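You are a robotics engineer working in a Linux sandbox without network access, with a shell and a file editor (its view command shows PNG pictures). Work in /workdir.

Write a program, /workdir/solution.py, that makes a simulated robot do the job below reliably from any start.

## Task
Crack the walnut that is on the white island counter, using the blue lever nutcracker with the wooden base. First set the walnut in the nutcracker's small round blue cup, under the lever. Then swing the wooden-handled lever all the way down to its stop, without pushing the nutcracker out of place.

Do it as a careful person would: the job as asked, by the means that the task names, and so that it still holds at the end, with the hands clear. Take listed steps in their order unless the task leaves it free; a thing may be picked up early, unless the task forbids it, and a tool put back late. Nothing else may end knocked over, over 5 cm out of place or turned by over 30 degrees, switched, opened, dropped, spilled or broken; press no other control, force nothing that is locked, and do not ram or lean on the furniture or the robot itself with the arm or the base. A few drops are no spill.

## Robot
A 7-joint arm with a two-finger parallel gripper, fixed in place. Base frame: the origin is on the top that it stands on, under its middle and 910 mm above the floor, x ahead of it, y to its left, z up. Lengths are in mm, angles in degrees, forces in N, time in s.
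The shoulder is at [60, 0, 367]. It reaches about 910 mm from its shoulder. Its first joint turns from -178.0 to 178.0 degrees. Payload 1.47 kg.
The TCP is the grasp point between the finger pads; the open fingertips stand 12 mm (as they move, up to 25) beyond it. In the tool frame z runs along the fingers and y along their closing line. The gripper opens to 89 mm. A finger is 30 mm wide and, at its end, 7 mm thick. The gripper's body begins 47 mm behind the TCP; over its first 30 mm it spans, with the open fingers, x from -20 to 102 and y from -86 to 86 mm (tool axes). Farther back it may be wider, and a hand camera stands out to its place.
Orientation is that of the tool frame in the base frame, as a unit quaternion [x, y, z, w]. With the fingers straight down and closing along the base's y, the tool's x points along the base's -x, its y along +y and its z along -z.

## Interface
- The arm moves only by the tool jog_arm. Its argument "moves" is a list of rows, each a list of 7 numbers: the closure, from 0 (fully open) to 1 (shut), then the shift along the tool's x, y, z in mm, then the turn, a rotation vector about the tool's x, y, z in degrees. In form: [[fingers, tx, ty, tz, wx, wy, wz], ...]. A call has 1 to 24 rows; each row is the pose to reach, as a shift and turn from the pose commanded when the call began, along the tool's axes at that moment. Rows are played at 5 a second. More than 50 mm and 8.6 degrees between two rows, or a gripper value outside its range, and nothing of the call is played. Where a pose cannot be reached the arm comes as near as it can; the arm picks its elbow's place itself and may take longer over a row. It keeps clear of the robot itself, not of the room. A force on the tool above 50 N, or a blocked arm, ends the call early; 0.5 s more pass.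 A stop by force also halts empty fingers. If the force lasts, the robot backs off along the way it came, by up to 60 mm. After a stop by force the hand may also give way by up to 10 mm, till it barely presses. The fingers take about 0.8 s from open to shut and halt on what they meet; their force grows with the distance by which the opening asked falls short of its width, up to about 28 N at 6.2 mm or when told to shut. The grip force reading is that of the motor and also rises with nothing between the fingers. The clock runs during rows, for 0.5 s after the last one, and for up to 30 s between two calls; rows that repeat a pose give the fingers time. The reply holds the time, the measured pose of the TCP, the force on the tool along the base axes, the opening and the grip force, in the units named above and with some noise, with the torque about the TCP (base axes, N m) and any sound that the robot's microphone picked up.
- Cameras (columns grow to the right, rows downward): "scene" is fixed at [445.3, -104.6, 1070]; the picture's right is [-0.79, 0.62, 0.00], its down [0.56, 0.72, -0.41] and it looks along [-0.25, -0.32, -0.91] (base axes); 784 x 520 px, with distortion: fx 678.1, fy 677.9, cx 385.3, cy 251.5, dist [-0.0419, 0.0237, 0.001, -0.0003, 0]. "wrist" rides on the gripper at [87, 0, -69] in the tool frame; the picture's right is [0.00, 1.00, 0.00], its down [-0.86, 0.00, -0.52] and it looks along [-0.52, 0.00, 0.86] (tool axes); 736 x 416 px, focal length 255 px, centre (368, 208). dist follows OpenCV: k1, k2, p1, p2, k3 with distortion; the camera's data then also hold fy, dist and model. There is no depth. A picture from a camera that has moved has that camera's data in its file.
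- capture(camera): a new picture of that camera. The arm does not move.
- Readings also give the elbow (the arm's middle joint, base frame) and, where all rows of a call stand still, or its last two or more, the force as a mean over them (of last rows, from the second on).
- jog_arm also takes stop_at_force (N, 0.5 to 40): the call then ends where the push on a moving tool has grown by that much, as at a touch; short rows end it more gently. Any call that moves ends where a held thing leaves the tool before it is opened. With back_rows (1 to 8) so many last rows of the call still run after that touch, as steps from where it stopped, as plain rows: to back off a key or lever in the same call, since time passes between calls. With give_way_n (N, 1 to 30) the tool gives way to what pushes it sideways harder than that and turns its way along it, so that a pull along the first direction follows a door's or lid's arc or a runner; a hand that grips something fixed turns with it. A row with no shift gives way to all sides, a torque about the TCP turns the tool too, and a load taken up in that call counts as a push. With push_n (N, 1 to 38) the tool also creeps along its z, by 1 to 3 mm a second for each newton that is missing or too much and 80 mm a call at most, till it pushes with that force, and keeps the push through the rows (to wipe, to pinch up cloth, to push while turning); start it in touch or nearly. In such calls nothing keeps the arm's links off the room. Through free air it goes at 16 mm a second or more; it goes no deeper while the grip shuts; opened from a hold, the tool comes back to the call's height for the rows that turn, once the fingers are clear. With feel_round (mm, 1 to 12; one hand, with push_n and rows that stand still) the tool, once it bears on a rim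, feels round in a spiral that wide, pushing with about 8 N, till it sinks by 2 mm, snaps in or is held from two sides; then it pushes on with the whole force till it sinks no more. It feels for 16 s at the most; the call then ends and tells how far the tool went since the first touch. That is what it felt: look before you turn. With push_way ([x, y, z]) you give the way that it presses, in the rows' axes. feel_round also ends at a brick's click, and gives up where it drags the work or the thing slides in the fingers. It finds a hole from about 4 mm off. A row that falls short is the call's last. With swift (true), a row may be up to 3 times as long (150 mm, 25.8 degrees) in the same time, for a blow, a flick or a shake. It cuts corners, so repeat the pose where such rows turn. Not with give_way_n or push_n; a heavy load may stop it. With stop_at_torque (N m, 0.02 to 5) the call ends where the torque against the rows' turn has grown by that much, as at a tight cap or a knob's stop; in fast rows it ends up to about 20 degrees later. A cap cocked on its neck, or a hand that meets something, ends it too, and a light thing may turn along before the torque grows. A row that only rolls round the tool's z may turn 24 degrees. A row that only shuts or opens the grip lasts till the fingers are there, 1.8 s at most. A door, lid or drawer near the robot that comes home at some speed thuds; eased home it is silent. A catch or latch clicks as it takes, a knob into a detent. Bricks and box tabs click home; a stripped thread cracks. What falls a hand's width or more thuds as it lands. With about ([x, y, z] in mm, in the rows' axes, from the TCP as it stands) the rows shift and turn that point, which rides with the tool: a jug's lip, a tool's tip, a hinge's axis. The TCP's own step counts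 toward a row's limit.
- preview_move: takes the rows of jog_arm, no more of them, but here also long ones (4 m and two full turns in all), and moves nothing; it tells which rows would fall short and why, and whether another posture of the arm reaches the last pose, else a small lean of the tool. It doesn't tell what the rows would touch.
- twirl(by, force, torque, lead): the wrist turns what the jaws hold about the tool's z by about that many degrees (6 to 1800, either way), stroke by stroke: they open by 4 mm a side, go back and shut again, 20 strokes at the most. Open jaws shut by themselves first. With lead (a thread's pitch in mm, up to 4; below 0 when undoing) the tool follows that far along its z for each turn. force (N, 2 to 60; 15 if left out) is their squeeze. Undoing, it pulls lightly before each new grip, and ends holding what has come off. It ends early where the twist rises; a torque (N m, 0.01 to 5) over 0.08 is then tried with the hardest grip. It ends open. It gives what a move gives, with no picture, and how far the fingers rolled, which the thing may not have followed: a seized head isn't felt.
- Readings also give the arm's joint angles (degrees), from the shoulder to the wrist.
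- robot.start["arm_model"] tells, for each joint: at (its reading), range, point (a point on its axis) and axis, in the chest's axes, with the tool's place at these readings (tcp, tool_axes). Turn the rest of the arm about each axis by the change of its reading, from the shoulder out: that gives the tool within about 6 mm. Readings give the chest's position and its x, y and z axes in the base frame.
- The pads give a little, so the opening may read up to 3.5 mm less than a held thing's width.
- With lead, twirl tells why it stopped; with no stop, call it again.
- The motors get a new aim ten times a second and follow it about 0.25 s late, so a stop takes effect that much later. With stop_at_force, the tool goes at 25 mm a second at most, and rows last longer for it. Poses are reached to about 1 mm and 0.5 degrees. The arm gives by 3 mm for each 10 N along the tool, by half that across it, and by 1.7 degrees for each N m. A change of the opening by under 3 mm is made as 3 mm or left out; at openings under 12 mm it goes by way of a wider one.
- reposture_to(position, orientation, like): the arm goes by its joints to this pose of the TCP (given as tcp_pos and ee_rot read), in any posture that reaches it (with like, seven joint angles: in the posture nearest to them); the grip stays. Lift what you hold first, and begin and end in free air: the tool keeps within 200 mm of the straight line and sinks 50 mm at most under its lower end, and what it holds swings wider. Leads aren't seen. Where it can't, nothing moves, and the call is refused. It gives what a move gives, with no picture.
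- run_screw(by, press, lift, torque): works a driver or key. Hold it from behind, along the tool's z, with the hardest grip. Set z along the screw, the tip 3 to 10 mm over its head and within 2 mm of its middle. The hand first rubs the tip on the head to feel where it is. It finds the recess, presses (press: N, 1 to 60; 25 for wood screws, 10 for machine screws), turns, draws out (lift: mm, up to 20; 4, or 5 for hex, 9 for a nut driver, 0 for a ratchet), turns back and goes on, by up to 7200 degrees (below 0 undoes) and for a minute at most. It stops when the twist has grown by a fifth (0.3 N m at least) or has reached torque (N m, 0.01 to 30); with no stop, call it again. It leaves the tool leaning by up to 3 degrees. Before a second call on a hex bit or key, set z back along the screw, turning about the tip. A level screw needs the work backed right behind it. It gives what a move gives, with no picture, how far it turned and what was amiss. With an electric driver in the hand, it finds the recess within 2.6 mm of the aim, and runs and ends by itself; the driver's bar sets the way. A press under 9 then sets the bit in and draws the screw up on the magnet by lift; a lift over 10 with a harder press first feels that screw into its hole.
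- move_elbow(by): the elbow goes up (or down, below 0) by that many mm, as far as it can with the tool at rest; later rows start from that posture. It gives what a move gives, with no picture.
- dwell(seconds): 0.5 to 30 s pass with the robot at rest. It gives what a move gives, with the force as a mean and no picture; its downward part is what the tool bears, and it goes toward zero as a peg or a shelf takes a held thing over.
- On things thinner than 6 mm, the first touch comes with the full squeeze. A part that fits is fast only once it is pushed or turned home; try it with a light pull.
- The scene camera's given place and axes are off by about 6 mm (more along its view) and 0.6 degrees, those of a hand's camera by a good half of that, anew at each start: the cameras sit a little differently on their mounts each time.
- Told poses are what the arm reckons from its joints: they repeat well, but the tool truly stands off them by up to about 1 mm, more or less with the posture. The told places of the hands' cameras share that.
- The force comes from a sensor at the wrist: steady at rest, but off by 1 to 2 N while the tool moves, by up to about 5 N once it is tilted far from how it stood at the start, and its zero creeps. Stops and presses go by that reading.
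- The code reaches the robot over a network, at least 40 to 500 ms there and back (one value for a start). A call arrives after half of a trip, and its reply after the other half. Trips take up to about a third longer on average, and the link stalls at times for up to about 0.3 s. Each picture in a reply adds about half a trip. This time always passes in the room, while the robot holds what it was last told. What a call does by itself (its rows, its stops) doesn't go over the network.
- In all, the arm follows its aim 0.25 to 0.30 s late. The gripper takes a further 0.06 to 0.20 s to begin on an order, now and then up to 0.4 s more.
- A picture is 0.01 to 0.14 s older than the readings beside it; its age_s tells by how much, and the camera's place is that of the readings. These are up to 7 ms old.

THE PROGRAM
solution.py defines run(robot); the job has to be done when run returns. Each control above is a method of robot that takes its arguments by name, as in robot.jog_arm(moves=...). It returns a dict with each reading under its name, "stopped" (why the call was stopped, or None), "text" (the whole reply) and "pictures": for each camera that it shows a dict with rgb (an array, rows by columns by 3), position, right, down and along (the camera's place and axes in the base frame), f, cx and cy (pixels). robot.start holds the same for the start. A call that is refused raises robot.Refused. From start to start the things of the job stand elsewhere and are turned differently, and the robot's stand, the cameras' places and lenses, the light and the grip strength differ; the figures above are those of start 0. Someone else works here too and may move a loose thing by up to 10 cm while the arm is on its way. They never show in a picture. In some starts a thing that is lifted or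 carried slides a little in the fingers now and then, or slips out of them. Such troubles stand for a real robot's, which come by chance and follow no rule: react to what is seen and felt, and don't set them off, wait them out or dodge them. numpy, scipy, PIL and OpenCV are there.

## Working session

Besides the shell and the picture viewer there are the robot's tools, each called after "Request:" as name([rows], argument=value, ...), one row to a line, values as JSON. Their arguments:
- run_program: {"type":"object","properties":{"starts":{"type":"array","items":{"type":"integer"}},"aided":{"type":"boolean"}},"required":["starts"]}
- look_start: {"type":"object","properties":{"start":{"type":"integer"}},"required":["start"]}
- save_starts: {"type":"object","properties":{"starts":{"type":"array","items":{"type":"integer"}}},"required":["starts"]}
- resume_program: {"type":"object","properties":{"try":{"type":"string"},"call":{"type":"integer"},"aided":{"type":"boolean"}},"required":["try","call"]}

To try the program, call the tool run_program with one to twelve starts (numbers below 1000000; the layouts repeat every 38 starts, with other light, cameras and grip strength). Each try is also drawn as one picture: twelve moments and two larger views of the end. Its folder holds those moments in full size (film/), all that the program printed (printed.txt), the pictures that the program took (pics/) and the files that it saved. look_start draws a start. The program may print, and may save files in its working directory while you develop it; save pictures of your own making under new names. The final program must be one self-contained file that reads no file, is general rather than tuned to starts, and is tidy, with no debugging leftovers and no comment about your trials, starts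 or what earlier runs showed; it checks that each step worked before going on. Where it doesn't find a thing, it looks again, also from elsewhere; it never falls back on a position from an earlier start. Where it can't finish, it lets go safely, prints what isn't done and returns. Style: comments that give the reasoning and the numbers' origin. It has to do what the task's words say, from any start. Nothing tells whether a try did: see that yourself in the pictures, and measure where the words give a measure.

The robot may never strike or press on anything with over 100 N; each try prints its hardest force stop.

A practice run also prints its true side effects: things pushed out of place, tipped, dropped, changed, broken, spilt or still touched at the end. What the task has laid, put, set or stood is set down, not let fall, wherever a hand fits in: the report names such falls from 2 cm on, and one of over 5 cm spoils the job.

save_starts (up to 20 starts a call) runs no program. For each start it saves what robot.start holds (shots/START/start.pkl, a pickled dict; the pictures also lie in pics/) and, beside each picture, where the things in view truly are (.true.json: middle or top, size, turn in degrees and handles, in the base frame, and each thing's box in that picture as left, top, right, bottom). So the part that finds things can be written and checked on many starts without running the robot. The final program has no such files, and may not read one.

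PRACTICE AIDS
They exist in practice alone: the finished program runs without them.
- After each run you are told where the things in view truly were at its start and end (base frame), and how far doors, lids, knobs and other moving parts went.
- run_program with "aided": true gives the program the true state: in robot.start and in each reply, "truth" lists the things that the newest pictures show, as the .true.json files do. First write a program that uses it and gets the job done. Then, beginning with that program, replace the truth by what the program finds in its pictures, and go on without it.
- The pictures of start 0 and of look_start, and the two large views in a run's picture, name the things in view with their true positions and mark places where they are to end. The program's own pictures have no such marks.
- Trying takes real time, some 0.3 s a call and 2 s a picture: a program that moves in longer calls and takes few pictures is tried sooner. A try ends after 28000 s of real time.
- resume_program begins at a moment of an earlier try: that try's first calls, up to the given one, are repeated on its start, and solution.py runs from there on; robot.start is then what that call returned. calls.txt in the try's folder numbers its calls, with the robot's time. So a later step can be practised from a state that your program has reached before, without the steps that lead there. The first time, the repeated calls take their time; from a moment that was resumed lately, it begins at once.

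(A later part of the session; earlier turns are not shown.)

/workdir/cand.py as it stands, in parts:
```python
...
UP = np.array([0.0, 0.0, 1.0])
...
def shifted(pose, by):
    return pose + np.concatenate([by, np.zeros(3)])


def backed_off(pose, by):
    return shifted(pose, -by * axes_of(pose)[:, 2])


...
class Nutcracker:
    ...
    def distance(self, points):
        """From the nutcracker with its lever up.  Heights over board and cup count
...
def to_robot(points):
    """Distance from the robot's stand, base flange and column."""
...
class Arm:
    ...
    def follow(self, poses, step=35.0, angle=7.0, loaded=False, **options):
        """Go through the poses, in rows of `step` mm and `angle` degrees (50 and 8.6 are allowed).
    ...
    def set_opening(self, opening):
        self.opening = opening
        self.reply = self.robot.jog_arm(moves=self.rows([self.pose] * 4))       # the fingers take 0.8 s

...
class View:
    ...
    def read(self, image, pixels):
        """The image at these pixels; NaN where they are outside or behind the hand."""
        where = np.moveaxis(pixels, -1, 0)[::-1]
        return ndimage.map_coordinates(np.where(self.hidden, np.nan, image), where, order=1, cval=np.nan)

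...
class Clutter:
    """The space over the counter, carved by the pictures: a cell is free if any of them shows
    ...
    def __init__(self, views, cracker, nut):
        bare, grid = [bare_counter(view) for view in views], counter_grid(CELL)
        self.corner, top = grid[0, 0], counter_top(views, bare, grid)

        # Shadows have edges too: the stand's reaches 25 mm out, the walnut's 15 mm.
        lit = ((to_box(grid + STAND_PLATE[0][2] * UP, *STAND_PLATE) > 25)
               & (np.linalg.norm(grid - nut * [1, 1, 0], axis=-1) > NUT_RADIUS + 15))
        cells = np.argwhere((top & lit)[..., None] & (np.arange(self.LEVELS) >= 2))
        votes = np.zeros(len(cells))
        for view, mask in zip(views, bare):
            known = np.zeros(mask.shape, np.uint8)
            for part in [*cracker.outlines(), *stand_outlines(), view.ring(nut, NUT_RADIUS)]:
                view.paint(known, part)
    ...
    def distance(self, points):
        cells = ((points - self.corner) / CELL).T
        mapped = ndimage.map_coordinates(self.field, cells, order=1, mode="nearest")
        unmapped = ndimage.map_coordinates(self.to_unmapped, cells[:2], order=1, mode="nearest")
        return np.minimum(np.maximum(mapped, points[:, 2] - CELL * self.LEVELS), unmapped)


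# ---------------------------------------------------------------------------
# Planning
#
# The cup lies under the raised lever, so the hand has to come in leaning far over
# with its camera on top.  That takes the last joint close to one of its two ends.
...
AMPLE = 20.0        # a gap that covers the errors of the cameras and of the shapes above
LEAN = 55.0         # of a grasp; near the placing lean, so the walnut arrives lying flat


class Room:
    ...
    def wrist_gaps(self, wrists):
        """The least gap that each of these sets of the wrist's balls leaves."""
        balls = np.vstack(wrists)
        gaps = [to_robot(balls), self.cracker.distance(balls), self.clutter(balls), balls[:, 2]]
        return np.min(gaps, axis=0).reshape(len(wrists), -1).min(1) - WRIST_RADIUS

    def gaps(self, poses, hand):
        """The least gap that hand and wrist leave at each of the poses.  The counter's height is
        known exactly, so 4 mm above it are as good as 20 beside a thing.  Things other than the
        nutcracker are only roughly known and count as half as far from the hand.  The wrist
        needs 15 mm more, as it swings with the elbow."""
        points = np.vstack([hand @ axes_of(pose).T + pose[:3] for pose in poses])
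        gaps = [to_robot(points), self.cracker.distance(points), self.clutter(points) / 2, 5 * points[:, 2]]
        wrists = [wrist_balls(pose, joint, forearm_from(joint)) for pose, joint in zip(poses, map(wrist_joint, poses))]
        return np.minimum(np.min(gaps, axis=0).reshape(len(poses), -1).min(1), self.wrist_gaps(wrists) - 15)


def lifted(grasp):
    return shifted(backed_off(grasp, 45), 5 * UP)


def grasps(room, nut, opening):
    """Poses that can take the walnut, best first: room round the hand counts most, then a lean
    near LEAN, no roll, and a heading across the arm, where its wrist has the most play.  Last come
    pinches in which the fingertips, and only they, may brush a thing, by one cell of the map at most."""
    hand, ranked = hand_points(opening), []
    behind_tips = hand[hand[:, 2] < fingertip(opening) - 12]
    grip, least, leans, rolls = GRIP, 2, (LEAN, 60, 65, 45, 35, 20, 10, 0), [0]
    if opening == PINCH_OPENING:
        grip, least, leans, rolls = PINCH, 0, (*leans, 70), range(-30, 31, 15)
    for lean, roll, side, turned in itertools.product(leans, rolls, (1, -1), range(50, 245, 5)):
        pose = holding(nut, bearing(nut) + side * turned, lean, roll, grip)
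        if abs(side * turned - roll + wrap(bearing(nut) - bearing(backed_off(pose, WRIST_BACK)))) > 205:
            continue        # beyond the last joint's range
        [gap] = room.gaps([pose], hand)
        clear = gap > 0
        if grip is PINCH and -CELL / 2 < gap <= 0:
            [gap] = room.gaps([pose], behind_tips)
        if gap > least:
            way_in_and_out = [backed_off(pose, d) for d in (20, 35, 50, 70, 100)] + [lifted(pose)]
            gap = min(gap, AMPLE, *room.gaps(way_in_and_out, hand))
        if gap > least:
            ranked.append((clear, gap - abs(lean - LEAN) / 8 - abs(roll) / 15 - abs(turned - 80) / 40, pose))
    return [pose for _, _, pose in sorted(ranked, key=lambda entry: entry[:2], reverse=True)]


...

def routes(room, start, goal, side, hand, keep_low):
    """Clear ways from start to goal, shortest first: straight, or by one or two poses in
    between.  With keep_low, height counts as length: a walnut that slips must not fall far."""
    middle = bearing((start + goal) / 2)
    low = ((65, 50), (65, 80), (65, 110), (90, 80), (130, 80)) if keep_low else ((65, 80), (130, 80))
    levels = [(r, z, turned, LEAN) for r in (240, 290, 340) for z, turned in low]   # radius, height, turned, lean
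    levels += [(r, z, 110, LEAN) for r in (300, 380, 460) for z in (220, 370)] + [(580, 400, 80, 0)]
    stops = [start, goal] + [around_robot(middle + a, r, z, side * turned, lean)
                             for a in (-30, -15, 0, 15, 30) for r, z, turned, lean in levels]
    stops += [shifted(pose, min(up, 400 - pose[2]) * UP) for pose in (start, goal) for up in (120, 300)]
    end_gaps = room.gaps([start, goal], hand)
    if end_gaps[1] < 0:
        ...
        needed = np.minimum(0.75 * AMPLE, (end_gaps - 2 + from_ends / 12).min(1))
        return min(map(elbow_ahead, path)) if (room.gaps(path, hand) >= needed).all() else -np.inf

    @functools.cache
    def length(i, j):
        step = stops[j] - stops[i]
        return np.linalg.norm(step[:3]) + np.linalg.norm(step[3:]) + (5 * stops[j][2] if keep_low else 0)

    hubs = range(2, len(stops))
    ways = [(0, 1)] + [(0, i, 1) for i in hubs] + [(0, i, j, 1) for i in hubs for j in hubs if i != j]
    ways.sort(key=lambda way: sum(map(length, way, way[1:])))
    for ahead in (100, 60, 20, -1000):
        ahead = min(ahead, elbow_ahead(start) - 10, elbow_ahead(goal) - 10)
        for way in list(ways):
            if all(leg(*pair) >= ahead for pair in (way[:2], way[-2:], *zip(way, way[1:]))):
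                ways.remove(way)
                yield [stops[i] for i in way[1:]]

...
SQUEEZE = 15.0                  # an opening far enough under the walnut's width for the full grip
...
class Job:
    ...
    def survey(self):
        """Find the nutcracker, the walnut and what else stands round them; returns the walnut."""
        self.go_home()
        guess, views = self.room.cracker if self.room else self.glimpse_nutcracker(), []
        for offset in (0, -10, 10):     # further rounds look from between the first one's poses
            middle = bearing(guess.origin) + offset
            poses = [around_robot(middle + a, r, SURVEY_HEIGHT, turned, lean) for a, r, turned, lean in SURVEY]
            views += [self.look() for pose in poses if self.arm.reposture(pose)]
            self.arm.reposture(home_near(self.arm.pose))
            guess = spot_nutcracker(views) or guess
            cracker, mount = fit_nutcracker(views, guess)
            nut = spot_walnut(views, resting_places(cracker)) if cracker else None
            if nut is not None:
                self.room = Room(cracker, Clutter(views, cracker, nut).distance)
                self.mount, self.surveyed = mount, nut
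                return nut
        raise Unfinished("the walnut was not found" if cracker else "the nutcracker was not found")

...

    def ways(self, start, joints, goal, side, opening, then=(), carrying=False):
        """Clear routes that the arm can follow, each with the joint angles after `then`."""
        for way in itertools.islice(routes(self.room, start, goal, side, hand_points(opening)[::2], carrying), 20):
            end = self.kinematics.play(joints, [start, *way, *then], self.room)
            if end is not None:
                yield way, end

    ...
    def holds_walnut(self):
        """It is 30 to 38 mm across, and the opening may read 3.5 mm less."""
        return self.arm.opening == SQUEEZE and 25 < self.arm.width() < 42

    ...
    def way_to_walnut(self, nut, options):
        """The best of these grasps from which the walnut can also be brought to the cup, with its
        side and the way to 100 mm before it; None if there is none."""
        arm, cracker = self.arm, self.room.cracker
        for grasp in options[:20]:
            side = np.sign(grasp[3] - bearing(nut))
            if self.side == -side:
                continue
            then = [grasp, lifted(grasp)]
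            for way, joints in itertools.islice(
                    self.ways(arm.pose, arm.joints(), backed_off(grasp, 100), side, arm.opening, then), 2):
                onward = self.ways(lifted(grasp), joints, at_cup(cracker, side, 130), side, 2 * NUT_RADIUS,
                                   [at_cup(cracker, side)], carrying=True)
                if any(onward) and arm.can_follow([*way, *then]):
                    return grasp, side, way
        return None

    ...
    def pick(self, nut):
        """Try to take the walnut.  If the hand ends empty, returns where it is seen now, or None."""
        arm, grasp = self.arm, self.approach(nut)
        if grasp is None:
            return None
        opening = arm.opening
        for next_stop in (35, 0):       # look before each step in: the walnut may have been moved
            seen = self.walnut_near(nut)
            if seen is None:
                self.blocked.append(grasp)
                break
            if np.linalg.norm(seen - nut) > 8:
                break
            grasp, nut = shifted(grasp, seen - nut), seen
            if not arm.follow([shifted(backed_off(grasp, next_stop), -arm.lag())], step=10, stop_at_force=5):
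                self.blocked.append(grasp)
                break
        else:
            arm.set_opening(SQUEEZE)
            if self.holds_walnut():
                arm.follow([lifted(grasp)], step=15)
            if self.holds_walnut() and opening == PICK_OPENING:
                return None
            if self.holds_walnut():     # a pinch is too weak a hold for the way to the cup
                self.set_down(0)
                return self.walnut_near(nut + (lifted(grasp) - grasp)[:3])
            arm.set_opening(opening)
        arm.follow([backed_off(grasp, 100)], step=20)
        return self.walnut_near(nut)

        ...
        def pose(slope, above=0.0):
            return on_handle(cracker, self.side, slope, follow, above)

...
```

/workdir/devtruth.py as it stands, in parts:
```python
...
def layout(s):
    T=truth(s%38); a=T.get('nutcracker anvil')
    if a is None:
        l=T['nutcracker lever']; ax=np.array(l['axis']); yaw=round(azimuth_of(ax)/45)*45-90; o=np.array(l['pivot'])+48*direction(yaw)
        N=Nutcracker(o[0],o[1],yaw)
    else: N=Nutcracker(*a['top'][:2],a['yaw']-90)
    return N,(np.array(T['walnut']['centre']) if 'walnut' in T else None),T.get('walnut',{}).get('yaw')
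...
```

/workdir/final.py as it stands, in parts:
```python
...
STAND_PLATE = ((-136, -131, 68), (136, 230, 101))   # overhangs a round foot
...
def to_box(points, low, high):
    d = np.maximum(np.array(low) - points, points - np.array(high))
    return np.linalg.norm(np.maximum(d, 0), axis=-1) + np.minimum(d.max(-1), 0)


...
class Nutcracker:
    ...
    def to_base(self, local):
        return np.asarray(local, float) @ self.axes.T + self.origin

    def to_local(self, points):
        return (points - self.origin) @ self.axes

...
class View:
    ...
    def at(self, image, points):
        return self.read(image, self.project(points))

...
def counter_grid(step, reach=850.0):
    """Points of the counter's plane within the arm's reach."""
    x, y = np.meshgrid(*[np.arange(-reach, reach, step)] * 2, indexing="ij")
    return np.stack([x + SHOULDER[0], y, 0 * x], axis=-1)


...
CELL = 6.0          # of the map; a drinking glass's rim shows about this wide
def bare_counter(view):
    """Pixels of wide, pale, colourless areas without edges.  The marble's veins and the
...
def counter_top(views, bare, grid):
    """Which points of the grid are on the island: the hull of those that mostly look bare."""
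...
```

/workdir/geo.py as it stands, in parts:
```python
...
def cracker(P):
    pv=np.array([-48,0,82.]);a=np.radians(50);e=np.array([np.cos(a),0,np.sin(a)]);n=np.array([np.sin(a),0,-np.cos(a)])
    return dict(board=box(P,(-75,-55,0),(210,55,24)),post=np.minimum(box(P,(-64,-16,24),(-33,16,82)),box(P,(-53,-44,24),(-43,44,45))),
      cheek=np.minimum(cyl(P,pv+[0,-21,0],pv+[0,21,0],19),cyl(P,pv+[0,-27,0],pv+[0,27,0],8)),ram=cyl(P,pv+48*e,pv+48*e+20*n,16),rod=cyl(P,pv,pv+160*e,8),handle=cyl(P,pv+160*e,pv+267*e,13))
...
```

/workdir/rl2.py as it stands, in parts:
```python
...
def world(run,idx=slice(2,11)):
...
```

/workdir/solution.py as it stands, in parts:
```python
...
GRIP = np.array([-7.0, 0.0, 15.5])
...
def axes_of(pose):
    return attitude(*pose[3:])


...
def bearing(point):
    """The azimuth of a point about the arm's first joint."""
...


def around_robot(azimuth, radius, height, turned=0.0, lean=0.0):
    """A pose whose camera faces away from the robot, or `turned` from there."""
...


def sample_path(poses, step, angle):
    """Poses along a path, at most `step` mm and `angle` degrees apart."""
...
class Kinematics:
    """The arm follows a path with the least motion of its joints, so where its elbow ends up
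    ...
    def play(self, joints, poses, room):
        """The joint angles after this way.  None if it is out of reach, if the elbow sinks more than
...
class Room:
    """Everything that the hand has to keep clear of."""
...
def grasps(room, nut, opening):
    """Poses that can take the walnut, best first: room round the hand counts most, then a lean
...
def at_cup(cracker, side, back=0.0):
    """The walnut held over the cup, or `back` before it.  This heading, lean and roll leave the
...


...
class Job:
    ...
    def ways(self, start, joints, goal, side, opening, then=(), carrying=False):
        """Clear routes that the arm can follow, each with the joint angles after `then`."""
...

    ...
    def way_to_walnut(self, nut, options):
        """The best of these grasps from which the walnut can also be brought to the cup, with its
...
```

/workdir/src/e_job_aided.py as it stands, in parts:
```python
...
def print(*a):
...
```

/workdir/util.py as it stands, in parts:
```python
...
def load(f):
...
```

View /tmp/cups.png

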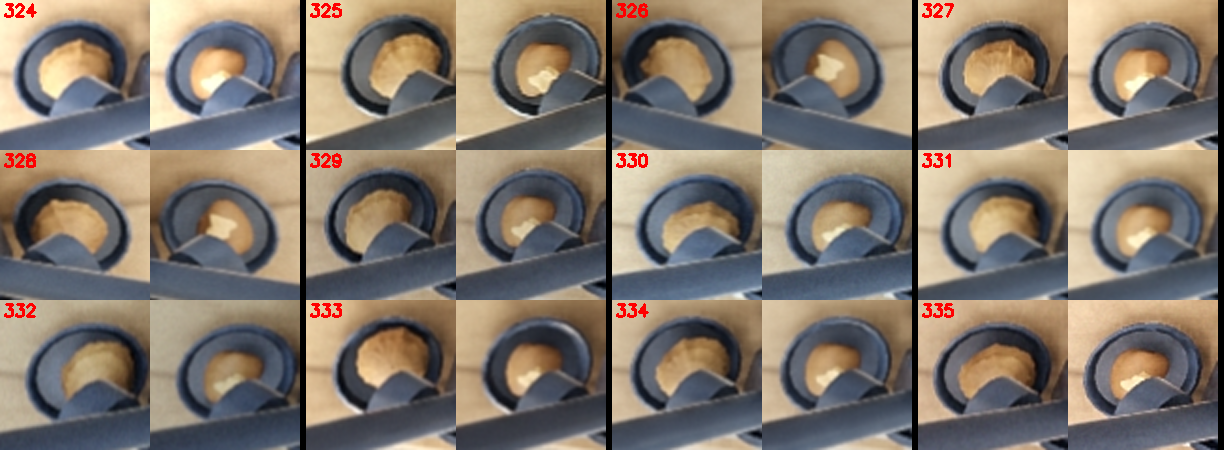

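View /workdir/runs/050_start328/film.png

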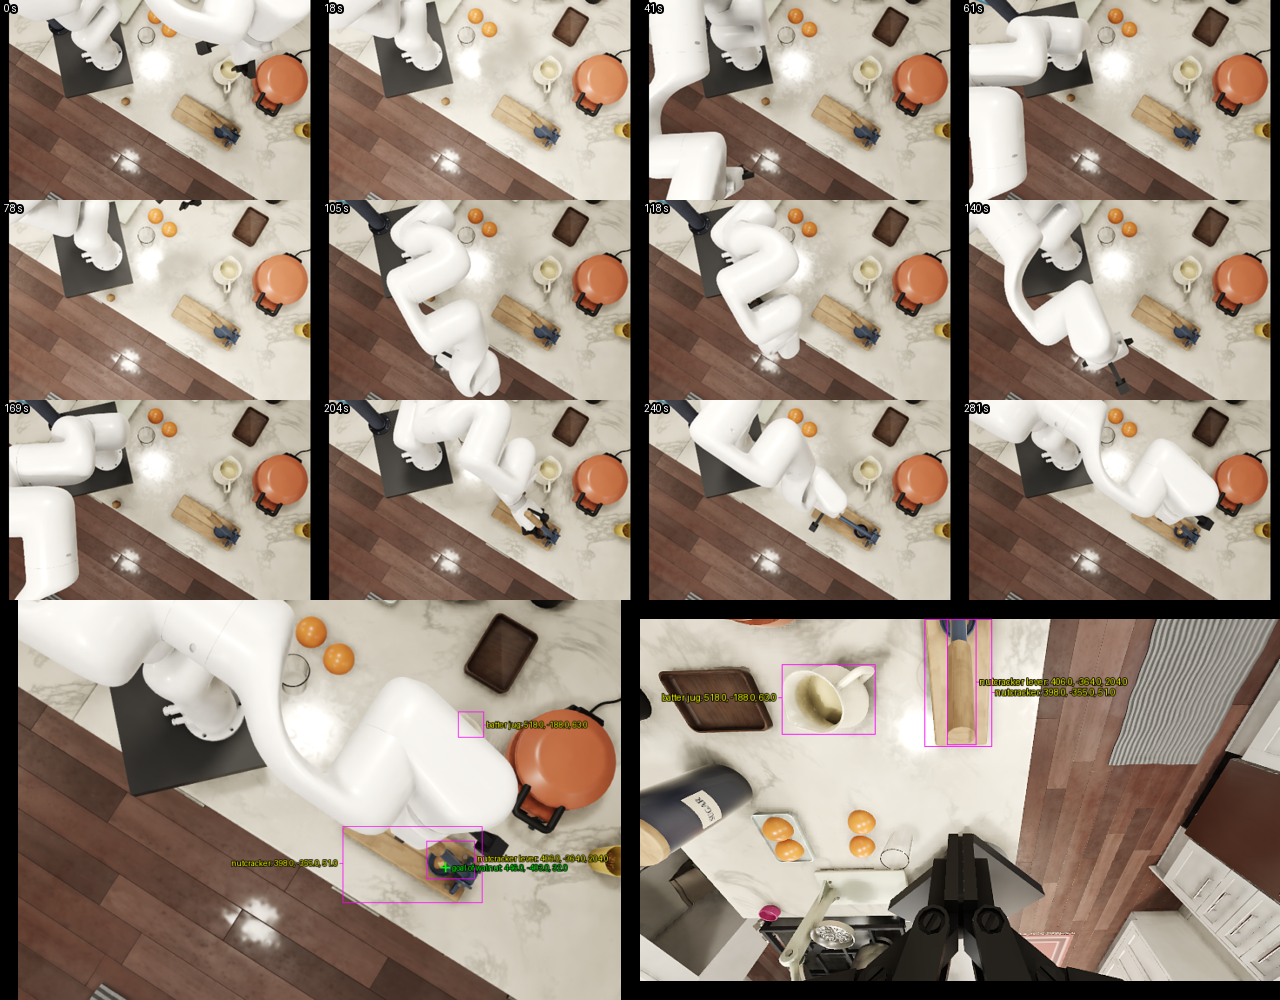

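```bash
cd /workdir && cat rl2.py devtruth.py util.py | head -120; ls shots | wc -l; ls shots/2; ls t4[0-9].py t3[0-9].py; grep -l "way_to_walnut\|routes(" t*.py
```

```text
"""Reload the views of a try without log."""
import glob,numpy as np,pickle
from solution import *
from util import load
CAM=np.array([[0,1,0],[-0.857,0,-0.515],[-0.515,0,0.857]])
def view(f,width=88.8):
    p=load(f); A=np.array([p['right'],p['down'],p['along']]); tool=A.T@CAM
    return View(p,(p['position']-tool@[87,0,-69],tool,width))
def world(run,idx=slice(2,11)):
    V=[view(f) for f in sorted(glob.glob(run+'/pics/*wrist.png'))[idx]]
    N,m=fit_nutcracker(V,spot_nutcracker(V)); nut=spot_walnut(V,resting_places(N)); return V,N,m,nut,Clutter(V,N,nut)
import json,pickle,numpy as np
exec(open('src/a_geom.py').read())
def truth(s):
    T={}
    for c in ('scene','wrist'):
        for x in json.load(open(f'shots/{s}/pics/000_{c}.true.json'))['things']: T[x['name']]=x
    return T
def layout(s):
    T=truth(s%38); a=T.get('nutcracker anvil')
    if a is None:
        l=T['nutcracker lever']; ax=np.array(l['axis']); yaw=round(azimuth_of(ax)/45)*45-90; o=np.array(l['pivot'])+48*direction(yaw)
        N=Nutcracker(o[0],o[1],yaw)
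    else: N=Nutcracker(*a['top'][:2],a['yaw']-90)
    return N,(np.array(T['walnut']['centre']) if 'walnut' in T else None),T.get('walnut',{}).get('yaw')
CL=[(471,-170,36,90),(415,-269,36,36),(500,-290,36,36),(111,-221,52,126),(74,-156,12,110),(-100,-306,125,150),(300,-569,70,222)]
def known_clutter(N):
    def f(P):
        q=N.to_local(P)
        return np.min([to_cylinder(q,np.array([u,v,0.]),np.array([u,v,h*1.]),r) for u,v,r,h in CL],0)
    return f
import json,cv2,numpy as np,pickle,glob
UP=np.array([0,0,1.])
def load(f):
    p=json.load(open(f.replace('.png','.json')))
    for k in ('position','right','down','along','dist'):
        if k in p: p[k]=np.array(p[k],float)
    p['rgb']=cv2.imread(f)[:,:,::-1].copy(); return p
def proj(p,X):
    X=np.asarray(X,float); d=X-p['position']
    z=d@p['along']; x=d@p['right']/z; y=d@p['down']/z
    if 'dist' in p:
        k1,k2,p1,p2,k3=p['dist']; r=x*x+y*y; g=1+k1*r+k2*r*r+k3*r**3
        x,y=x*g+2*p1*x*y+p2*(r+2*x*x),y*g+p1*(r+2*y*y)+2*p2*x*y
    return np.stack([p['f']*x+p['cx'],p.get('fy',p['f'])*y+p['cy']],-1)
def rect(p,o,a,b,ar,br,s=4,grid=10):
    A=np.arange(ar[0],ar[1],1/s);B=np.arange(br[1],br[0],-1/s)
    X=o+A[None,:,None]*a+B[:,None,None]*b
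    uv=proj(p,X).astype(np.float32)
    im=cv2.remap(p['rgb'],uv[...,0],uv[...,1],cv2.INTER_CUBIC)[:,:,::-1]
    im=((im/255.)**0.7*255).astype(np.uint8).copy()
    ov=im.copy()
    for x in range(int(np.ceil(ar[0]/grid))*grid,ar[1],grid):
        c=int((x-ar[0])*s); cv2.line(ov,(c,0),(c,im.shape[0]),(0,0,255) if x%(5*grid)==0 else (0,200,0),1)
        if x%(2*grid)==0: cv2.putText(im,str(x),(c+2,12),0,0.4,(0,0,200),1);cv2.putText(ov,str(x),(c+2,12),0,0.4,(0,0,200),1)
    for y in range(int(np.ceil(br[0]/grid))*grid,br[1],grid):
        c=int((br[1]-y)*s); cv2.line(ov,(0,c),(im.shape[1],c),(0,0,255) if y%(5*grid)==0 else (0,200,0),1)
        if y%(2*grid)==0: cv2.putText(im,str(y),(2,c-2),0,0.4,(0,0,200),1);cv2.putText(ov,str(y),(2,c-2),0,0.4,(0,0,200),1)
    return cv2.addWeighted(im,0.65,ov,0.35,0)
38
pics
start.pkl
t30.py
t31.py
t32.py
t33.py
t34.py
t35.py
t37.py
t38.py
t39.py
t40.py
t41.py
t42.py
t43.py
t44.py
t40.py
t8.py
t9.py
```

```bash
cd /workdir && export OMP_NUM_THREADS=1 && cat t40.py && cat > t52.py <<'E'
import sys,numpy as np,cv2
from rl2 import *
tiles=[]
for r in sys.argv[1:]:
    V,N,m,nut,C=world(r); grid=counter_grid(CELL); top=counter_top(V,[bare_counter(v) for v in V],grid)
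    q=N.to_local(grid[top]); 
    print(r,[ (u,int(q[np.abs(q[:,0]-u)<4,1].max())) for u in range(-100,700,100) if (np.abs(q[:,0]-u)<4).any()], N.to_local(nut).round())
    im=np.zeros((*top.shape,3)); n=np.zeros(top.shape)
    S=np.array([[v.at(v.picture['rgb'][...,c].astype(float),grid) for c in (2,1,0)] for v in V]); im=np.nan_to_num(np.moveaxis(np.nanmedian(S,0),0,-1)).astype(np.uint8).copy()
    im=cv2.resize(im,None,fx=2,fy=2); c,_=cv2.findContours(cv2.resize(top.astype(np.uint8),None,fx=2,fy=2),0,1); cv2.drawContours(im,c,-1,(0,0,255),1)
    tiles.append(im[::-1,::-1])
cv2.imwrite('/tmp/top.png',np.hstack(tiles))
E
python3 -W ignore t52.py runs/050_start328 runs/050_start325 runs/050_start331
```

```text
from t18 import *
from rl2 import world
import os
if not os.path.exists('/tmp/room38r.pkl'):
    V,N,m,nut,C=world('runs/038_start101',slice(-9,None)); pickle.dump((N.place,C,nut),open('/tmp/room38r.pkl','wb'))
p,C,nut=pickle.load(open('/tmp/room38r.pkl','rb')); R=Room(Nutcracker(*p),C.distance); N=R.cracker
if __name__=='__main__':
    print(nut); G=grasps(R,nut,44); print(len(G))
    for g in G[:20]:
        j=wrist_joint(g); side=np.sign(g[3]-bearing(nut)); st=around_robot(-45,580,400); q0=K.play([-45,-15.3,0,117.5,0,78,0.],[around_robot(-45,400,420),st],R)
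        ws=list(itertools.islice(routes(R,st,backed_off(g,100),side,hand_points(44)[::2],False),20))
        ok=[K.play(q0,[st,*w],R) is not None for w in ws]; ok2=[K.play(q0,[st,*w,g,lifted(g)],R) for w in ws]
        out=list(itertools.islice(routes(R,lifted(g),at_cup(N,side,130),side,hand_points(34)[::2],True),20))
        print((g-[0,0,0,bearing(nut),0,0]).round(),R.gaps([g],hand_points(44)).round(1),round(np.linalg.norm(j-SHOULDER)),len(ws),sum(ok),sum(x is not None for x in ok2),len(out),flush=True)
runs/050_start328 [(-100, 149), (0, 149), (100, 150), (200, 150), (300, 150), (400, 151), (500, 151), (600, -13)] [405. 105.  15.]
runs/050_start325 [(-100, 149), (0, 149), (100, 149), (200, 150), (300, 150), (400, 150), (500, 150), (600, -70)] [458. -13.  15.]
runs/050_start331 [(-100, 151), (0, 151), (100, 147), (200, 151), (300, 151), (400, 150), (500, 150), (600, 48)] [248. 148.  15.]
```

View /tmp/top.png

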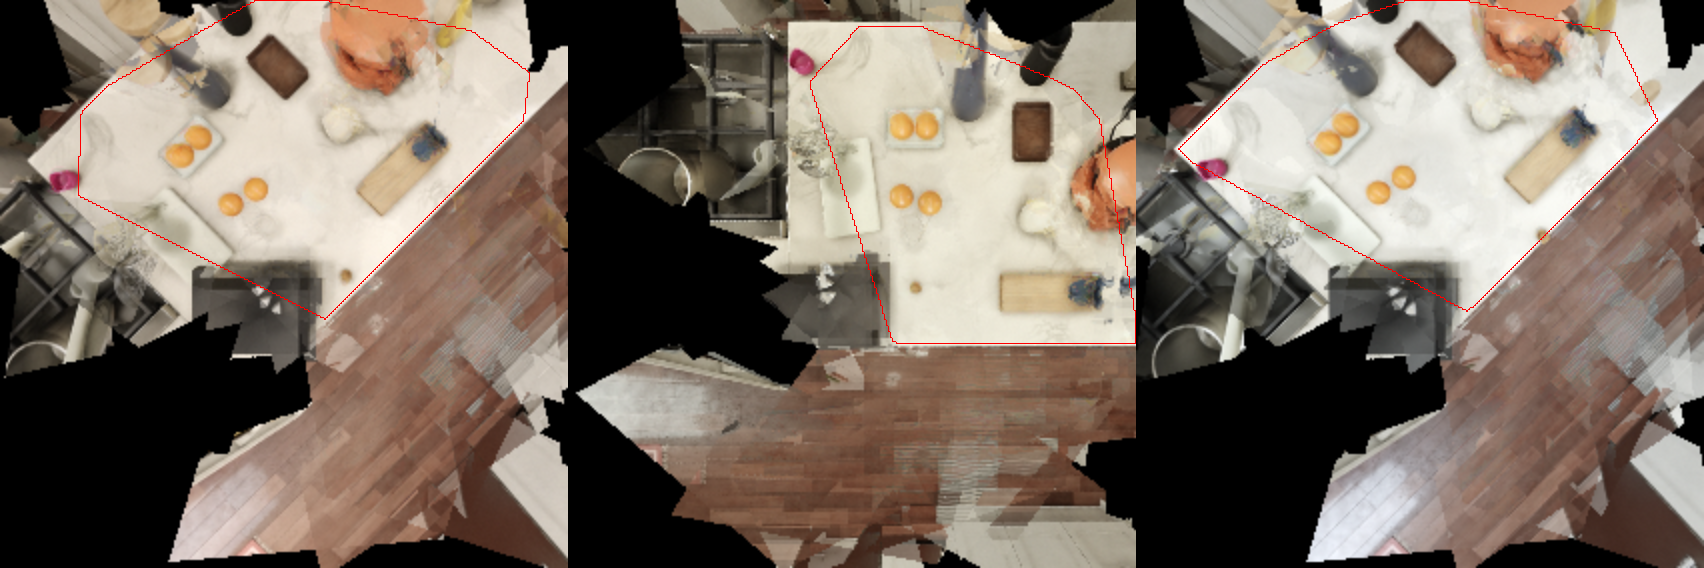

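```bash
cd /workdir && export OMP_NUM_THREADS=1 && cat t18.py | head -40; cat push_tail.txt; cat > t53.py <<'E'
"""Plan pick and carry offline; report the walnut's least distance inside the counter's edge."""
import sys,pickle,os,numpy as np,itertools,warnings
warnings.simplefilter('ignore')
from rl2 import *
import solution as S
from devtruth import layout
K=Kinematics(pickle.load(open('shots/0/start.pkl','rb')))
RUNS={(446,-403):'runs/050_start330',(481,-438):'runs/050_start334',(30,-600):'runs/050_start326',(30,-650):'runs/050_start325'}
rooms={}
def room_for(N):
    k=min(RUNS,key=lambda k:np.hypot(*(np.array(k)-N.origin[:2])))
    if k not in rooms:
        V,M,m,nut,C=world(RUNS[k]); rooms[k]=Room(M,C if hasattr(C,'inland') else C.distance)
    return rooms[k]
class A:
    def __init__(s,R):
        b=bearing(R.cracker.origin)-54; s.pose=around_robot(b,580,400); s.q=K.play([b,-15.3,0,117.5,0,78,0.],[around_robot(b,400,420),s.pose],R); s.opening=52
    def joints(s): return s.q
    def can_follow(s,p): return True
def plan(R,nut):
    J=Job.__new__(Job); J.room,J.kinematics,J.side,J.arm=R,K,0,A(R)
    lift=getattr(R,'lifted',None) or S.lifted
    for op in (52,44):
        J.arm.opening=op; p=J.way_to_walnut(nut,grasps(R,nut,op))
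        if p:
            g,side,way=p; q=K.play(J.arm.q,[J.arm.pose,*way,g,lift(g)],R)
            w,_=next(J.ways(lift(g),q,at_cup(R.cracker,side,130),side,34,[at_cup(R.cracker,side)],True))
            path=sample_path([g,lift(g),*w],5,3); P=np.array([x[:3]+axes_of(x)@GRIP for x in path]); e=160-R.cracker.to_local(P)[:,1]
            return f"op {op} turned {g[3]-bearing(nut):.0f} lean {g[4]:.0f} least {e.min():.0f} share<15: {(e<15).mean():.2f} top {P[:,2].max():.0f} n {len(path)}"
if __name__=='__main__':
    for s in eval(sys.argv[1]):
        N,nut,_=layout(s)
        if nut is None: continue
        R=room_for(N); print(s,nut[:2].round(),'edge',round(160-N.to_local(nut)[1]),plan(R,nut),flush=True)
E
(python3 t53.py "range(0,19)" > /tmp/e0.txt 2>&1 & python3 t53.py "range(19,38)" > /tmp/e1.txt 2>&1; wait); cat /tmp/e0.txt /tmp/e1.txt
```

```text
import sys,time,pickle,numpy as np,solution as S
from solution import *
from devtruth import layout,known_clutter
S.DBG=lambda *a:None
st=pickle.load(open('shots/0/start.pkl','rb')); K=Kinematics(st)
class A:
    def __init__(s,b):
        s.pose=around_robot(b,400,420); s.q=np.array([b,-15.3,0,117.5,0,78,0.]); s.opening=52; s.log=[]; s.least=[]; s.room=None; s.g=999
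    def wrist_gaps(s,b):
        s.g=s.room.wrist_gaps(b).min() if s.room else 999; return np.full(len(b),99.)
    def joints(s): return s.q
    def width(s): return s.opening
    def set_opening(s,o): s.opening=o
    def can_follow(s,p): return True
    def follow(s,p,**k):
        q=K.play(s.q,[s.pose,*p],s); s.least.append(s.g)
        if q is None: s.log.append('X'); return False
        s.q,s.pose=q,p[-1]; s.log.append('%d(z%d J3 %d J7 %d w%d)'%(len(p),max(x[2] for x in p),q[2],q[6],s.g)); return True
    def swing(s,p): return s.follow([p])
    def reposture(s,p): s.pose=p; s.q=np.array([bearing(p),-15.3,0,117.5,0,78,0.]); s.log.append('R')
def trial(s,w=None):
    N,w0,_=layout(s); N=Nutcracker(*N.place); w=w0 if w is None else w
    if w is None: return
    j=Job.__new__(Job); j.arm=A(bearing(N.origin)-54); j.kinematics=K; j.side=0; j.blocked=[]; j.room=Room(N,known_clutter(N))
    j.arm.room=j.room; t=time.time()
    try:
        g=j.approach(w); j.arm.log.append('[g %d %d]'%(g[3]-bearing(w),g[4])); j.arm.follow([g,lifted(g)]); j.arm.opening=34
        ok=j.travel(at_cup(N,j.side,130),[at_cup(N,j.side)],True); j.arm.follow([at_cup(N,j.side),at_cup(N,j.side,130)])
        f=j.go_over_handle(); j.arm.log.append('f%.2f'%f); top=j.arm.pose; j.arm.follow([on_handle(N,j.side,sl,f) for sl in (50,35,15,-7,15,35,50)]+[top]); j.withdraw()
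    except Unfinished as e: j.arm.log.append('FAIL '+str(e))
    print(s,w[:2].round(),'%.0fs'%(time.time()-t),' '.join(j.arm.log[1:]),flush=True)
if __name__=='__main__':
    for s in range(int(sys.argv[1]),38,2): trial(s)


_do = Job.do


def _pushed(self):
    nut = self.survey()
    g = self.approach(nut)
    self.arm.set_opening(0)
    self.arm.follow([backed_off(g, 30)], step=10)
    self.arm.follow([backed_off(g, PUSH)], step=2)
    self.arm.follow([backed_off(g, 100)], step=10)
    self.withdraw()
    print("pushed")
    _do(self)


Job.do = _pushed
PUSH = 2
0 [ 141. -199.] edge 89 op 52 turned 95 lean 55 least 54 share<15: 0.00 top 62 n 63
1 [ 212. -308.] edge 62 op 52 turned 80 lean 55 least 30 share<15: 0.00 top 62 n 41
2 [ 120. -211.] edge 65 op 52 turned 90 lean 55 least 33 share<15: 0.00 top 62 n 65
3 [  93. -196.] edge 57 op 52 turned 110 lean 55 least 21 share<15: 0.00 top 62 n 70
4 [  77. -159.] edge 207 op 52 turned 140 lean 55 least 129 share<15: 0.00 top 62 n 65
5 [ 248. -212.] edge 155 op 52 turned 80 lean 55 least 120 share<15: 0.00 top 62 n 48
6 [ 155. -276.] edge 44 op 52 turned 80 lean 55 least 15 share<15: 0.02 top 62 n 63
7 [ 163. -277.] edge 50 op 52 turned 80 lean 55 least 19 share<15: 0.00 top 62 n 53
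8 [ 143. -298.] edge 21 op 52 turned 80 lean 55 least -15 share<15: 0.42 top 62 n 59
9 [ 240. -293.] edge 92 op 52 turned 80 lean 55 least 59 share<15: 0.00 top 62 n 45
10 [175.  -4.] edge 251 op 52 turned 120 lean 60 least 102 share<15: 0.00 top 62 n 93
11 [228. -69.] edge 242 op 52 turned 115 lean 55 least 129 share<15: 0.00 top 62 n 68
12 [168. -10.] edge 241 op 52 turned 135 lean 60 least 129 share<15: 0.00 top 62 n 73
13 [ 337. -171.] edge 247 op 52 turned 80 lean 55 least 129 share<15: 0.00 top 62 n 45
14 [  86. -158.] edge 216 op 52 turned 135 lean 55 least 129 share<15: 0.00 top 62 n 66
15 [ 236. -377.] edge 30 op 52 turned 80 lean 55 least -1 share<15: 0.23 top 62 n 39
16 [160. -21.] edge 228 op 52 turned 150 lean 60 least 129 share<15: 0.00 top 62 n 81
17 [ 258. -125.] edge 224 op 52 turned 90 lean 55 least 129 share<15: 0.00 top 62 n 59
18 [ 187. -110.] edge 185 op 52 turned -130 lean 55 least 187 share<15: 0.00 top 62 n 65
19 [ 313. -183.] edge 222 op 52 turned 80 lean 55 least 129 share<15: 0.00 top 62 n 45
20 [165. -42.] edge 217 op 52 turned 150 lean 65 least 129 share<15: 0.00 top 62 n 76
21 [  46. -193.] edge 176 op 52 turned 125 lean 55 least 129 share<15: 0.00 top 62 n 70
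22 [  27. -187.] edge 157 op 52 turned -120 lean 55 least 161 share<15: 0.00 top 62 n 60
23 [ 284. -114.] edge 250 op 52 turned 80 lean 55 least 129 share<15: 0.00 top 62 n 58
24 [  86. -190.] edge 56 op 52 turned 115 lean 55 least 20 share<15: 0.00 top 62 n 71
25 [159. -59.] edge 200 op 52 turned 165 lean 65 least 129 share<15: 0.00 top 62 n 74
26 [ 233. -112.] edge 215 op 52 turned 115 lean 55 least 129 share<15: 0.00 top 62 n 53
27 [ 203. -367.] edge 14 op 52 turned 80 lean 55 least -16 share<15: 0.35 top 62 n 51
28 [ 104. -243.] edge 32 op 52 turned 80 lean 55 least -19 share<15: 0.47 top 62 n 74
29 [ 201. -247.] edge 97 op 52 turned 80 lean 55 least 64 share<15: 0.00 top 62 n 56
30 [ 304. -117.] edge 262 op 52 turned 80 lean 55 least 129 share<15: 0.00 top 62 n 56
31 [ 286. -148.] edge 227 op 52 turned 80 lean 55 least 129 share<15: 0.00 top 62 n 53
32 [  93. -170.] edge 75 op 52 turned 125 lean 55 least 39 share<15: 0.00 top 62 n 78
33 [165. -24.] edge 229 op 52 turned 150 lean 60 least 129 share<15: 0.00 top 62 n 72
34 [  61. -191.] edge 38 op 52 turned 120 lean 55 least 2 share<15: 0.19 top 62 n 77
35 [ 180. -193.] edge 120 op 52 turned 90 lean 55 least 85 share<15: 0.00 top 62 n 63
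36 [ 229. -378.] edge 24 op 52 turned 80 lean 55 least -6 share<15: 0.28 top 62 n 40
37 [ 180. -323.] edge 28 op 52 turned 80 lean 55 least -1 share<15: 0.21 top 62 n 48
```

```bash
cd /workdir && export OMP_NUM_THREADS=1 && cp cand.py final_v3.py && python3 - <<'E'
s=open('cand.py').read()
def rep(a,b,n=1):
    global s
    assert s.count(a)==n,(a,s.count(a))
    s=s.replace(a,b)
rep('''        self.corner, top = grid[0, 0], counter_top(views, bare, grid)
''','''        self.corner, top = grid[0, 0], counter_top(views, bare, grid)
        self.to_edge = CELL * ndimage.distance_transform_edt(top)
''')
rep('''        return np.minimum(np.maximum(mapped, points[:, 2] - CELL * self.LEVELS), unmapped)
''','''        return np.minimum(np.maximum(mapped, points[:, 2] - CELL * self.LEVELS), unmapped)

    def inland(self, pose):
        """How far inside the counter's edge a walnut is that is held at this pose; 0 beyond it."""
        cell = (pose[:3] + axes_of(pose) @ GRIP - self.corner) / CELL
        return ndimage.map_coordinates(self.to_edge, cell[:2, None], order=1)[0]
''')
rep('''LEAN = 55.0         # of a grasp; near the placing lean, so the walnut arrives lying flat
''','''LEAN = 55.0         # of a grasp; near the placing lean, so the walnut arrives lying flat
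INLAND = 45.0       # from the counter's edge: room for a walnut that slips to roll over once
''')
rep("self.clutter(balls)","self.clutter.distance(balls)")
rep('''        gaps = [to_robot(points), self.cracker.distance(points), self.clutter(points) / 2, 5 * points[:, 2]]
''','''        gaps = [to_robot(points), self.cracker.distance(points), self.clutter.distance(points) / 2, 5 * points[:, 2]]
''')
rep('''

def lifted(grasp):
    return shifted(backed_off(grasp, 45), 5 * UP)
''','''
    def lifted(self, grasp):
        """The grasp raised and drawn back into the open, or only raised where that would lead to the edge."""
        drawn = shifted(backed_off(grasp, 45), 5 * UP)
        safe = self.clutter.inland(drawn) > min(INLAND, self.clutter.inland(grasp))
        return drawn if safe else shifted(grasp, 25 * UP)
''')
rep("+ [lifted(pose)]","+ [room.lifted(pose)]")
rep('''    between.  With keep_low, height counts as length: a walnut that slips must not fall far."""
''','''    between.  When carrying, height counts as length and the way stays over the counter:
    a walnut that slips must not fall far."""
''')
rep("keep_low","carrying",3)
rep('''    hubs = range(2, len(stops))
''','''    hubs = [i for i in range(2, len(stops)) if not carrying or room.clutter.inland(stops[i]) > INLAND]
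''')
rep("Room(cracker, Clutter(views, cracker, nut).distance)\n                self.mount, self.surveyed = mount, nut","Room(cracker, Clutter(views, cracker, nut))\n                self.mount, self.surveyed = mount, nut")
rep("then = [grasp, lifted(grasp)]","then = [grasp, self.room.lifted(grasp)]")
rep("onward = self.ways(lifted(grasp), joints,","onward = self.ways(then[-1], joints,")
rep('''            arm.set_opening(SQUEEZE)
            if self.holds_walnut():
                arm.follow([lifted(grasp)], step=15)
''','''            arm.set_opening(SQUEEZE)
            lifted = self.room.lifted(grasp)
            if self.holds_walnut():
                arm.follow([lifted], step=15)
''')
rep("(lifted(grasp) - grasp)[:3]","(lifted - grasp)[:3]")
open('cand.py','w').write(s)
E
cp cand.py solution.py; awk 'length>120' solution.py; grep -n "lifted" solution.py
(python3 t53.py "[0,1,2,3,6,7,8,10,12,15]" > /tmp/e0.txt 2>&1 & python3 t53.py "[22,24,27,28,32,34,36,37,33]" > /tmp/e1.txt 2>&1; wait); cat /tmp/e0.txt /tmp/e1.txt
```

```text
826:    def lifted(self, grasp):
851:            way_in_and_out = [backed_off(pose, d) for d in (20, 35, 50, 70, 100)] + [room.lifted(pose)]
1045:            then = [grasp, self.room.lifted(grasp)]
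1092:            lifted = self.room.lifted(grasp)
1094:                arm.follow([lifted], step=15)
1099:                return self.walnut_near(nut + (lifted - grasp)[:3])
0 [ 141. -199.] edge 89 op 52 turned 95 lean 55 least 54 share<15: 0.00 top 62 n 63
1 [ 212. -308.] edge 62 op 52 turned 80 lean 55 least 62 share<15: 0.00 top 62 n 30
2 [ 120. -211.] edge 65 op 52 turned 90 lean 55 least 65 share<15: 0.00 top 62 n 57
3 [  93. -196.] edge 57 op 52 turned 110 lean 55 least 57 share<15: 0.00 top 62 n 61
6 [ 155. -276.] edge 44 op 52 turned 80 lean 55 least 45 share<15: 0.00 top 62 n 53
7 [ 163. -277.] edge 50 op 52 turned 80 lean 55 least 50 share<15: 0.00 top 62 n 44
8 [ 143. -298.] edge 21 op 52 turned 80 lean 55 least 21 share<15: 0.00 top 62 n 45
10 [175.  -4.] edge 251 op 52 turned 120 lean 60 least 102 share<15: 0.00 top 62 n 93
12 [168. -10.] edge 241 op 52 turned 135 lean 60 least 129 share<15: 0.00 top 62 n 73
15 [ 236. -377.] edge 30 op 52 turned 80 lean 55 least 31 share<15: 0.00 top 62 n 27
22 [  27. -187.] edge 157 op 52 turned -120 lean 55 least 161 share<15: 0.00 top 62 n 60
24 [  86. -190.] edge 56 op 52 turned 115 lean 55 least 54 share<15: 0.00 top 62 n 63
27 [ 203. -367.] edge 14 op 52 turned 80 lean 55 least 14 share<15: 0.13 top 62 n 39
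28 [ 104. -243.] edge 32 op 52 turned 80 lean 55 least 32 share<15: 0.00 top 62 n 57
32 [  93. -170.] edge 75 op 52 turned -140 lean 55 least 76 share<15: 0.00 top 62 n 71
34 [  61. -191.] edge 38 op 52 turned 120 lean 55 least 38 share<15: 0.00 top 62 n 68
36 [ 229. -378.] edge 24 op 52 turned 80 lean 55 least 25 share<15: 0.00 top 62 n 28
37 [ 180. -323.] edge 28 op 52 turned 80 lean 55 least 29 share<15: 0.00 top 62 n 36
33 [165. -24.] edge 229 op 52 turned 150 lean 60 least 129 share<15: 0.00 top 62 n 72
```

```bash
cd /workdir && export OMP_NUM_THREADS=1 && cat > t54.py <<'E'
from t53 import *
import time
for s in eval(sys.argv[1]):
    N,_,_=layout(s); R=room_for(N)
    for v in (80,112,145):
        for u in range(100,600,45):
            nut=N.to_base([u,v,15])
            if to_robot(nut[None])[0]<18 or to_box(nut+[0,0,60],*STAND_PLATE)<3: continue
            t=time.time(); p=plan(R,nut)
            if p is None:
                R.clutter.inland=lambda pose:999; p='NEW FAILS; old: '+str(plan(R,nut)); del R.clutter.inland
            print(s,(u,v),nut[:2].round(),p,'%.0fs'%(time.time()-t),flush=True)
E
(timeout 570 python3 t54.py "[0,4]" > /tmp/e0.txt 2>&1 & timeout 570 python3 t54.py "[6,21]" > /tmp/e1.txt 2>&1; wait); cat /tmp/e0.txt /tmp/e1.txt | wc -l; cat /tmp/e0.txt /tmp/e1.txt | grep -v "op 52 .* top 6[0-9] n" | cut -c1-140
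```

```text
116
0 (370, 145) [  82. -244.] op 52 turned 80 lean 55 least 15 share<15: 0.00 top 75 n 60 9s
6 (415, 112) [ 108. -224.] op 52 turned 80 lean 55 least 49 share<15: 0.00 top 75 n 66 8s
```

```bash
cd /workdir && cat /tmp/e0.txt /tmp/e1.txt | awk '{print $1,$2,$3,$(NF-14),$(NF-12),$(NF-10),$(NF-8),$(NF-7),$NF}' | awk 'NR%3==0' | head -50; cat cand.py prev_tail.txt > solution.py; sed -n 56,70p runs/050_start328/calls.txt
```

```text
0 (190, 80) op turned lean least 81 3s
0 (325, 80) op turned lean least 49 8s
0 (460, 80) op turned lean least 63 5s
0 (190, 112) op turned lean least 49 6s
0 (325, 112) op turned lean least 48 8s
0 (460, 112) op turned lean least 48 6s
0 (190, 145) op turned lean least 16 6s
0 (325, 145) op turned lean least 15 8s
0 (460, 145) op turned lean least 15 7s
4 (145, 80) op turned lean least 81 2s
4 (280, 80) op turned lean least 49 7s
4 (415, 80) op turned lean least 84 7s
4 (145, 112) op turned lean least 49 5s
4 (280, 112) op turned lean least 49 7s
4 (415, 112) op turned lean least 52 7s
4 (145, 145) op turned lean least 16 5s
4 (280, 145) op turned lean least 16 6s
4 (415, 145) op turned lean least 19 8s
6 (145, 80) op turned lean least 81 2s
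6 (280, 80) op turned lean least 81 7s
6 (415, 80) op turned lean least 81 6s
6 (100, 112) op turned lean least 49 5s
6 (235, 112) op turned lean least 49 6s
6 (370, 112) op turned lean least 49 7s
6 (505, 112) op turned lean least 49 5s
6 (190, 145) op turned lean least 16 5s
6 (325, 145) op turned lean least 16 7s
6 (460, 145) op turned lean least 18 8s
21 (100, 80) op turned lean least 78 4s
21 (235, 80) op turned lean least 78 4s
21 (370, 80) op turned lean least 81 8s
21 (505, 80) op turned lean least 66 4s
21 (190, 112) op turned lean least 46 5s
21 (325, 112) op turned lean least 46 7s
21 (460, 112) op turned lean least 48 7s
21 (145, 145) op turned lean least 13 5s
21 (280, 145) op turned lean least 13 7s
21 (415, 145) op turned lean least 16 8s
56 84.3 s reposture_to
57 84.4 s capture
58 89.2 s reposture_to
59 96.3 s jog_arm
60 97.9 s jog_arm
61 99.9 s preview_move
62 105.4 s jog_arm
63 106.8 s jog_arm
64 106.8 s capture
65 110.2 s jog_arm
66 110.2 s capture
67 112.4 s jog_arm
68 114.2 s jog_arm
69 115.6 s jog_arm
70 116.3 s preview_move
```

Request:
resume_program(try="runs/050_start328", call=37)

```text
start 328: the program ran to its end; ended at 283 s after 126 calls; force stops 0; side effects: none; picture: runs/051_start328/film.png
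truly, at the start (base frame, mm): walnut middle [86.0, -190.0, 15.0], turned -15.0 degrees; nutcracker anvil top [446.0, -403.0, 32.0], turned -135.0 degrees; nutcracker lever middle [406.0, -364.0, 204.0], turned to -0.0 degrees (shut 0.0, open 55.0)
truly, at the end (base frame, mm): nutcracker anvil top [446.0, -403.0, 32.0], turned -135.0 degrees; nutcracker lever middle [406.0, -364.0, 204.0], turned to -0.0 degrees (shut 0.0, open 55.0); nutcracker middle [398.0, -355.0, 51.0], turned -135.0 degrees; batter jug middle [518.0, -188.0, 63.0], turned -105.0 degrees
truly, parts that move: nutcracker lever turns from 0 (shut) to 55 (open) degrees: -0 at the start, -0 to 55 on the way, -0 at the end; waffle iron lid turns from 0 (shut) to 102 (open) degrees: -0 at the start, -0 to -0 on the way, -0 at the end; cookie mold drawer slides from 0 (shut) to 316 (open) mm: 0 at the start, 0 to 0 on the way, 0 at the end; napkin drawer slides from 0 (shut) to 316 (open) mm: 0 at the start, 0 to 0 on the way, 0 at the end; citrus press lever turns from 0 (shut) to 55 (open) degrees: -0 at the start, -0 to -0 on the way, -0 at the end; ramekin drawer slides from 0 (shut) to 316 (open) mm: 0 at the start, 0 to 0 on the way, 0 at the end; waffle iron switch turns from 0 (shut) to 44 (open) degrees: -0 at the start, -0 to -0 on the way, -0 at the end
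PREVIEW 22 would fall short: row 17 (row 17: joint 7 at its end (1 is at the shoulder); short by 6.0 mm and 124.0 degrees; another posture of the arm reaches the last pose)
PREVIEW 21 would fall short: row 16, 17, 18, 19, 20, 21 (row 16: joint 7 at its end (1 is at the shoulder); short by 7.0 mm and 124.0 degrees; another posture of the arm reaches the last pose)
PREVIEW 24 would fall short: row 20, 21, 22, 23, 24 (row 20: joint 7 at its end (1 is at the shoulder); short by 4.0 mm and 117.0 degrees; another posture of the arm reaches the last pose)
PREVIEW 24 would fall short: row 19, 20, 21, 22, 23, 24 (row 19: joint 7 at its end (1 is at the shoulder); short by 4.0 mm and 127.0 degrees; another posture of the arm reaches the last pose)
PREVIEW 24 would fall short: row 19, 20, 21, 22, 23, 24 (row 19: joint 7 at its end (1 is at the shoulder); short by 4.0 mm and 127.0 degrees; another posture of the arm reaches the last pose)
PREVIEW 23 would fall short: row 18, 19, 20, 21, 22, 23 (row 18: joint 7 at its end (1 is at the shoulder); short by 4.0 mm and 127.0 degrees; another posture of the arm reaches the last pose)
PREVIEW 24 would fall short: row 19 (row 19: joint 7 at its end (1 is at the shoulder); short by 11.0 mm and 120.0 degrees; another posture of the arm reaches the last pose)
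PREVIEW 24 would fall short: row 19, 20, 21, 22 (row 19: joint 7 at its end (1 is at the shoulder); short by 4.0 mm and 126.0 degrees; another posture of the arm reaches the last pose)
126.6 stopped in row 17: the force on the tool changed by as much as was asked; the commanded pose now lies on the r [47.8, -201.1, 29.7] [-58.  41. -17. 134.  -2.  60. 166.]
205.8 stopped in row 9: the force on the tool changed by as much as was asked; the commanded pose now lies on the ro [441.3, -392.0, 61.7] [ -24.   42.  -13.  131. -157.   57.  170.]
The walnut is cracked: the lever has been down to its stop.
```

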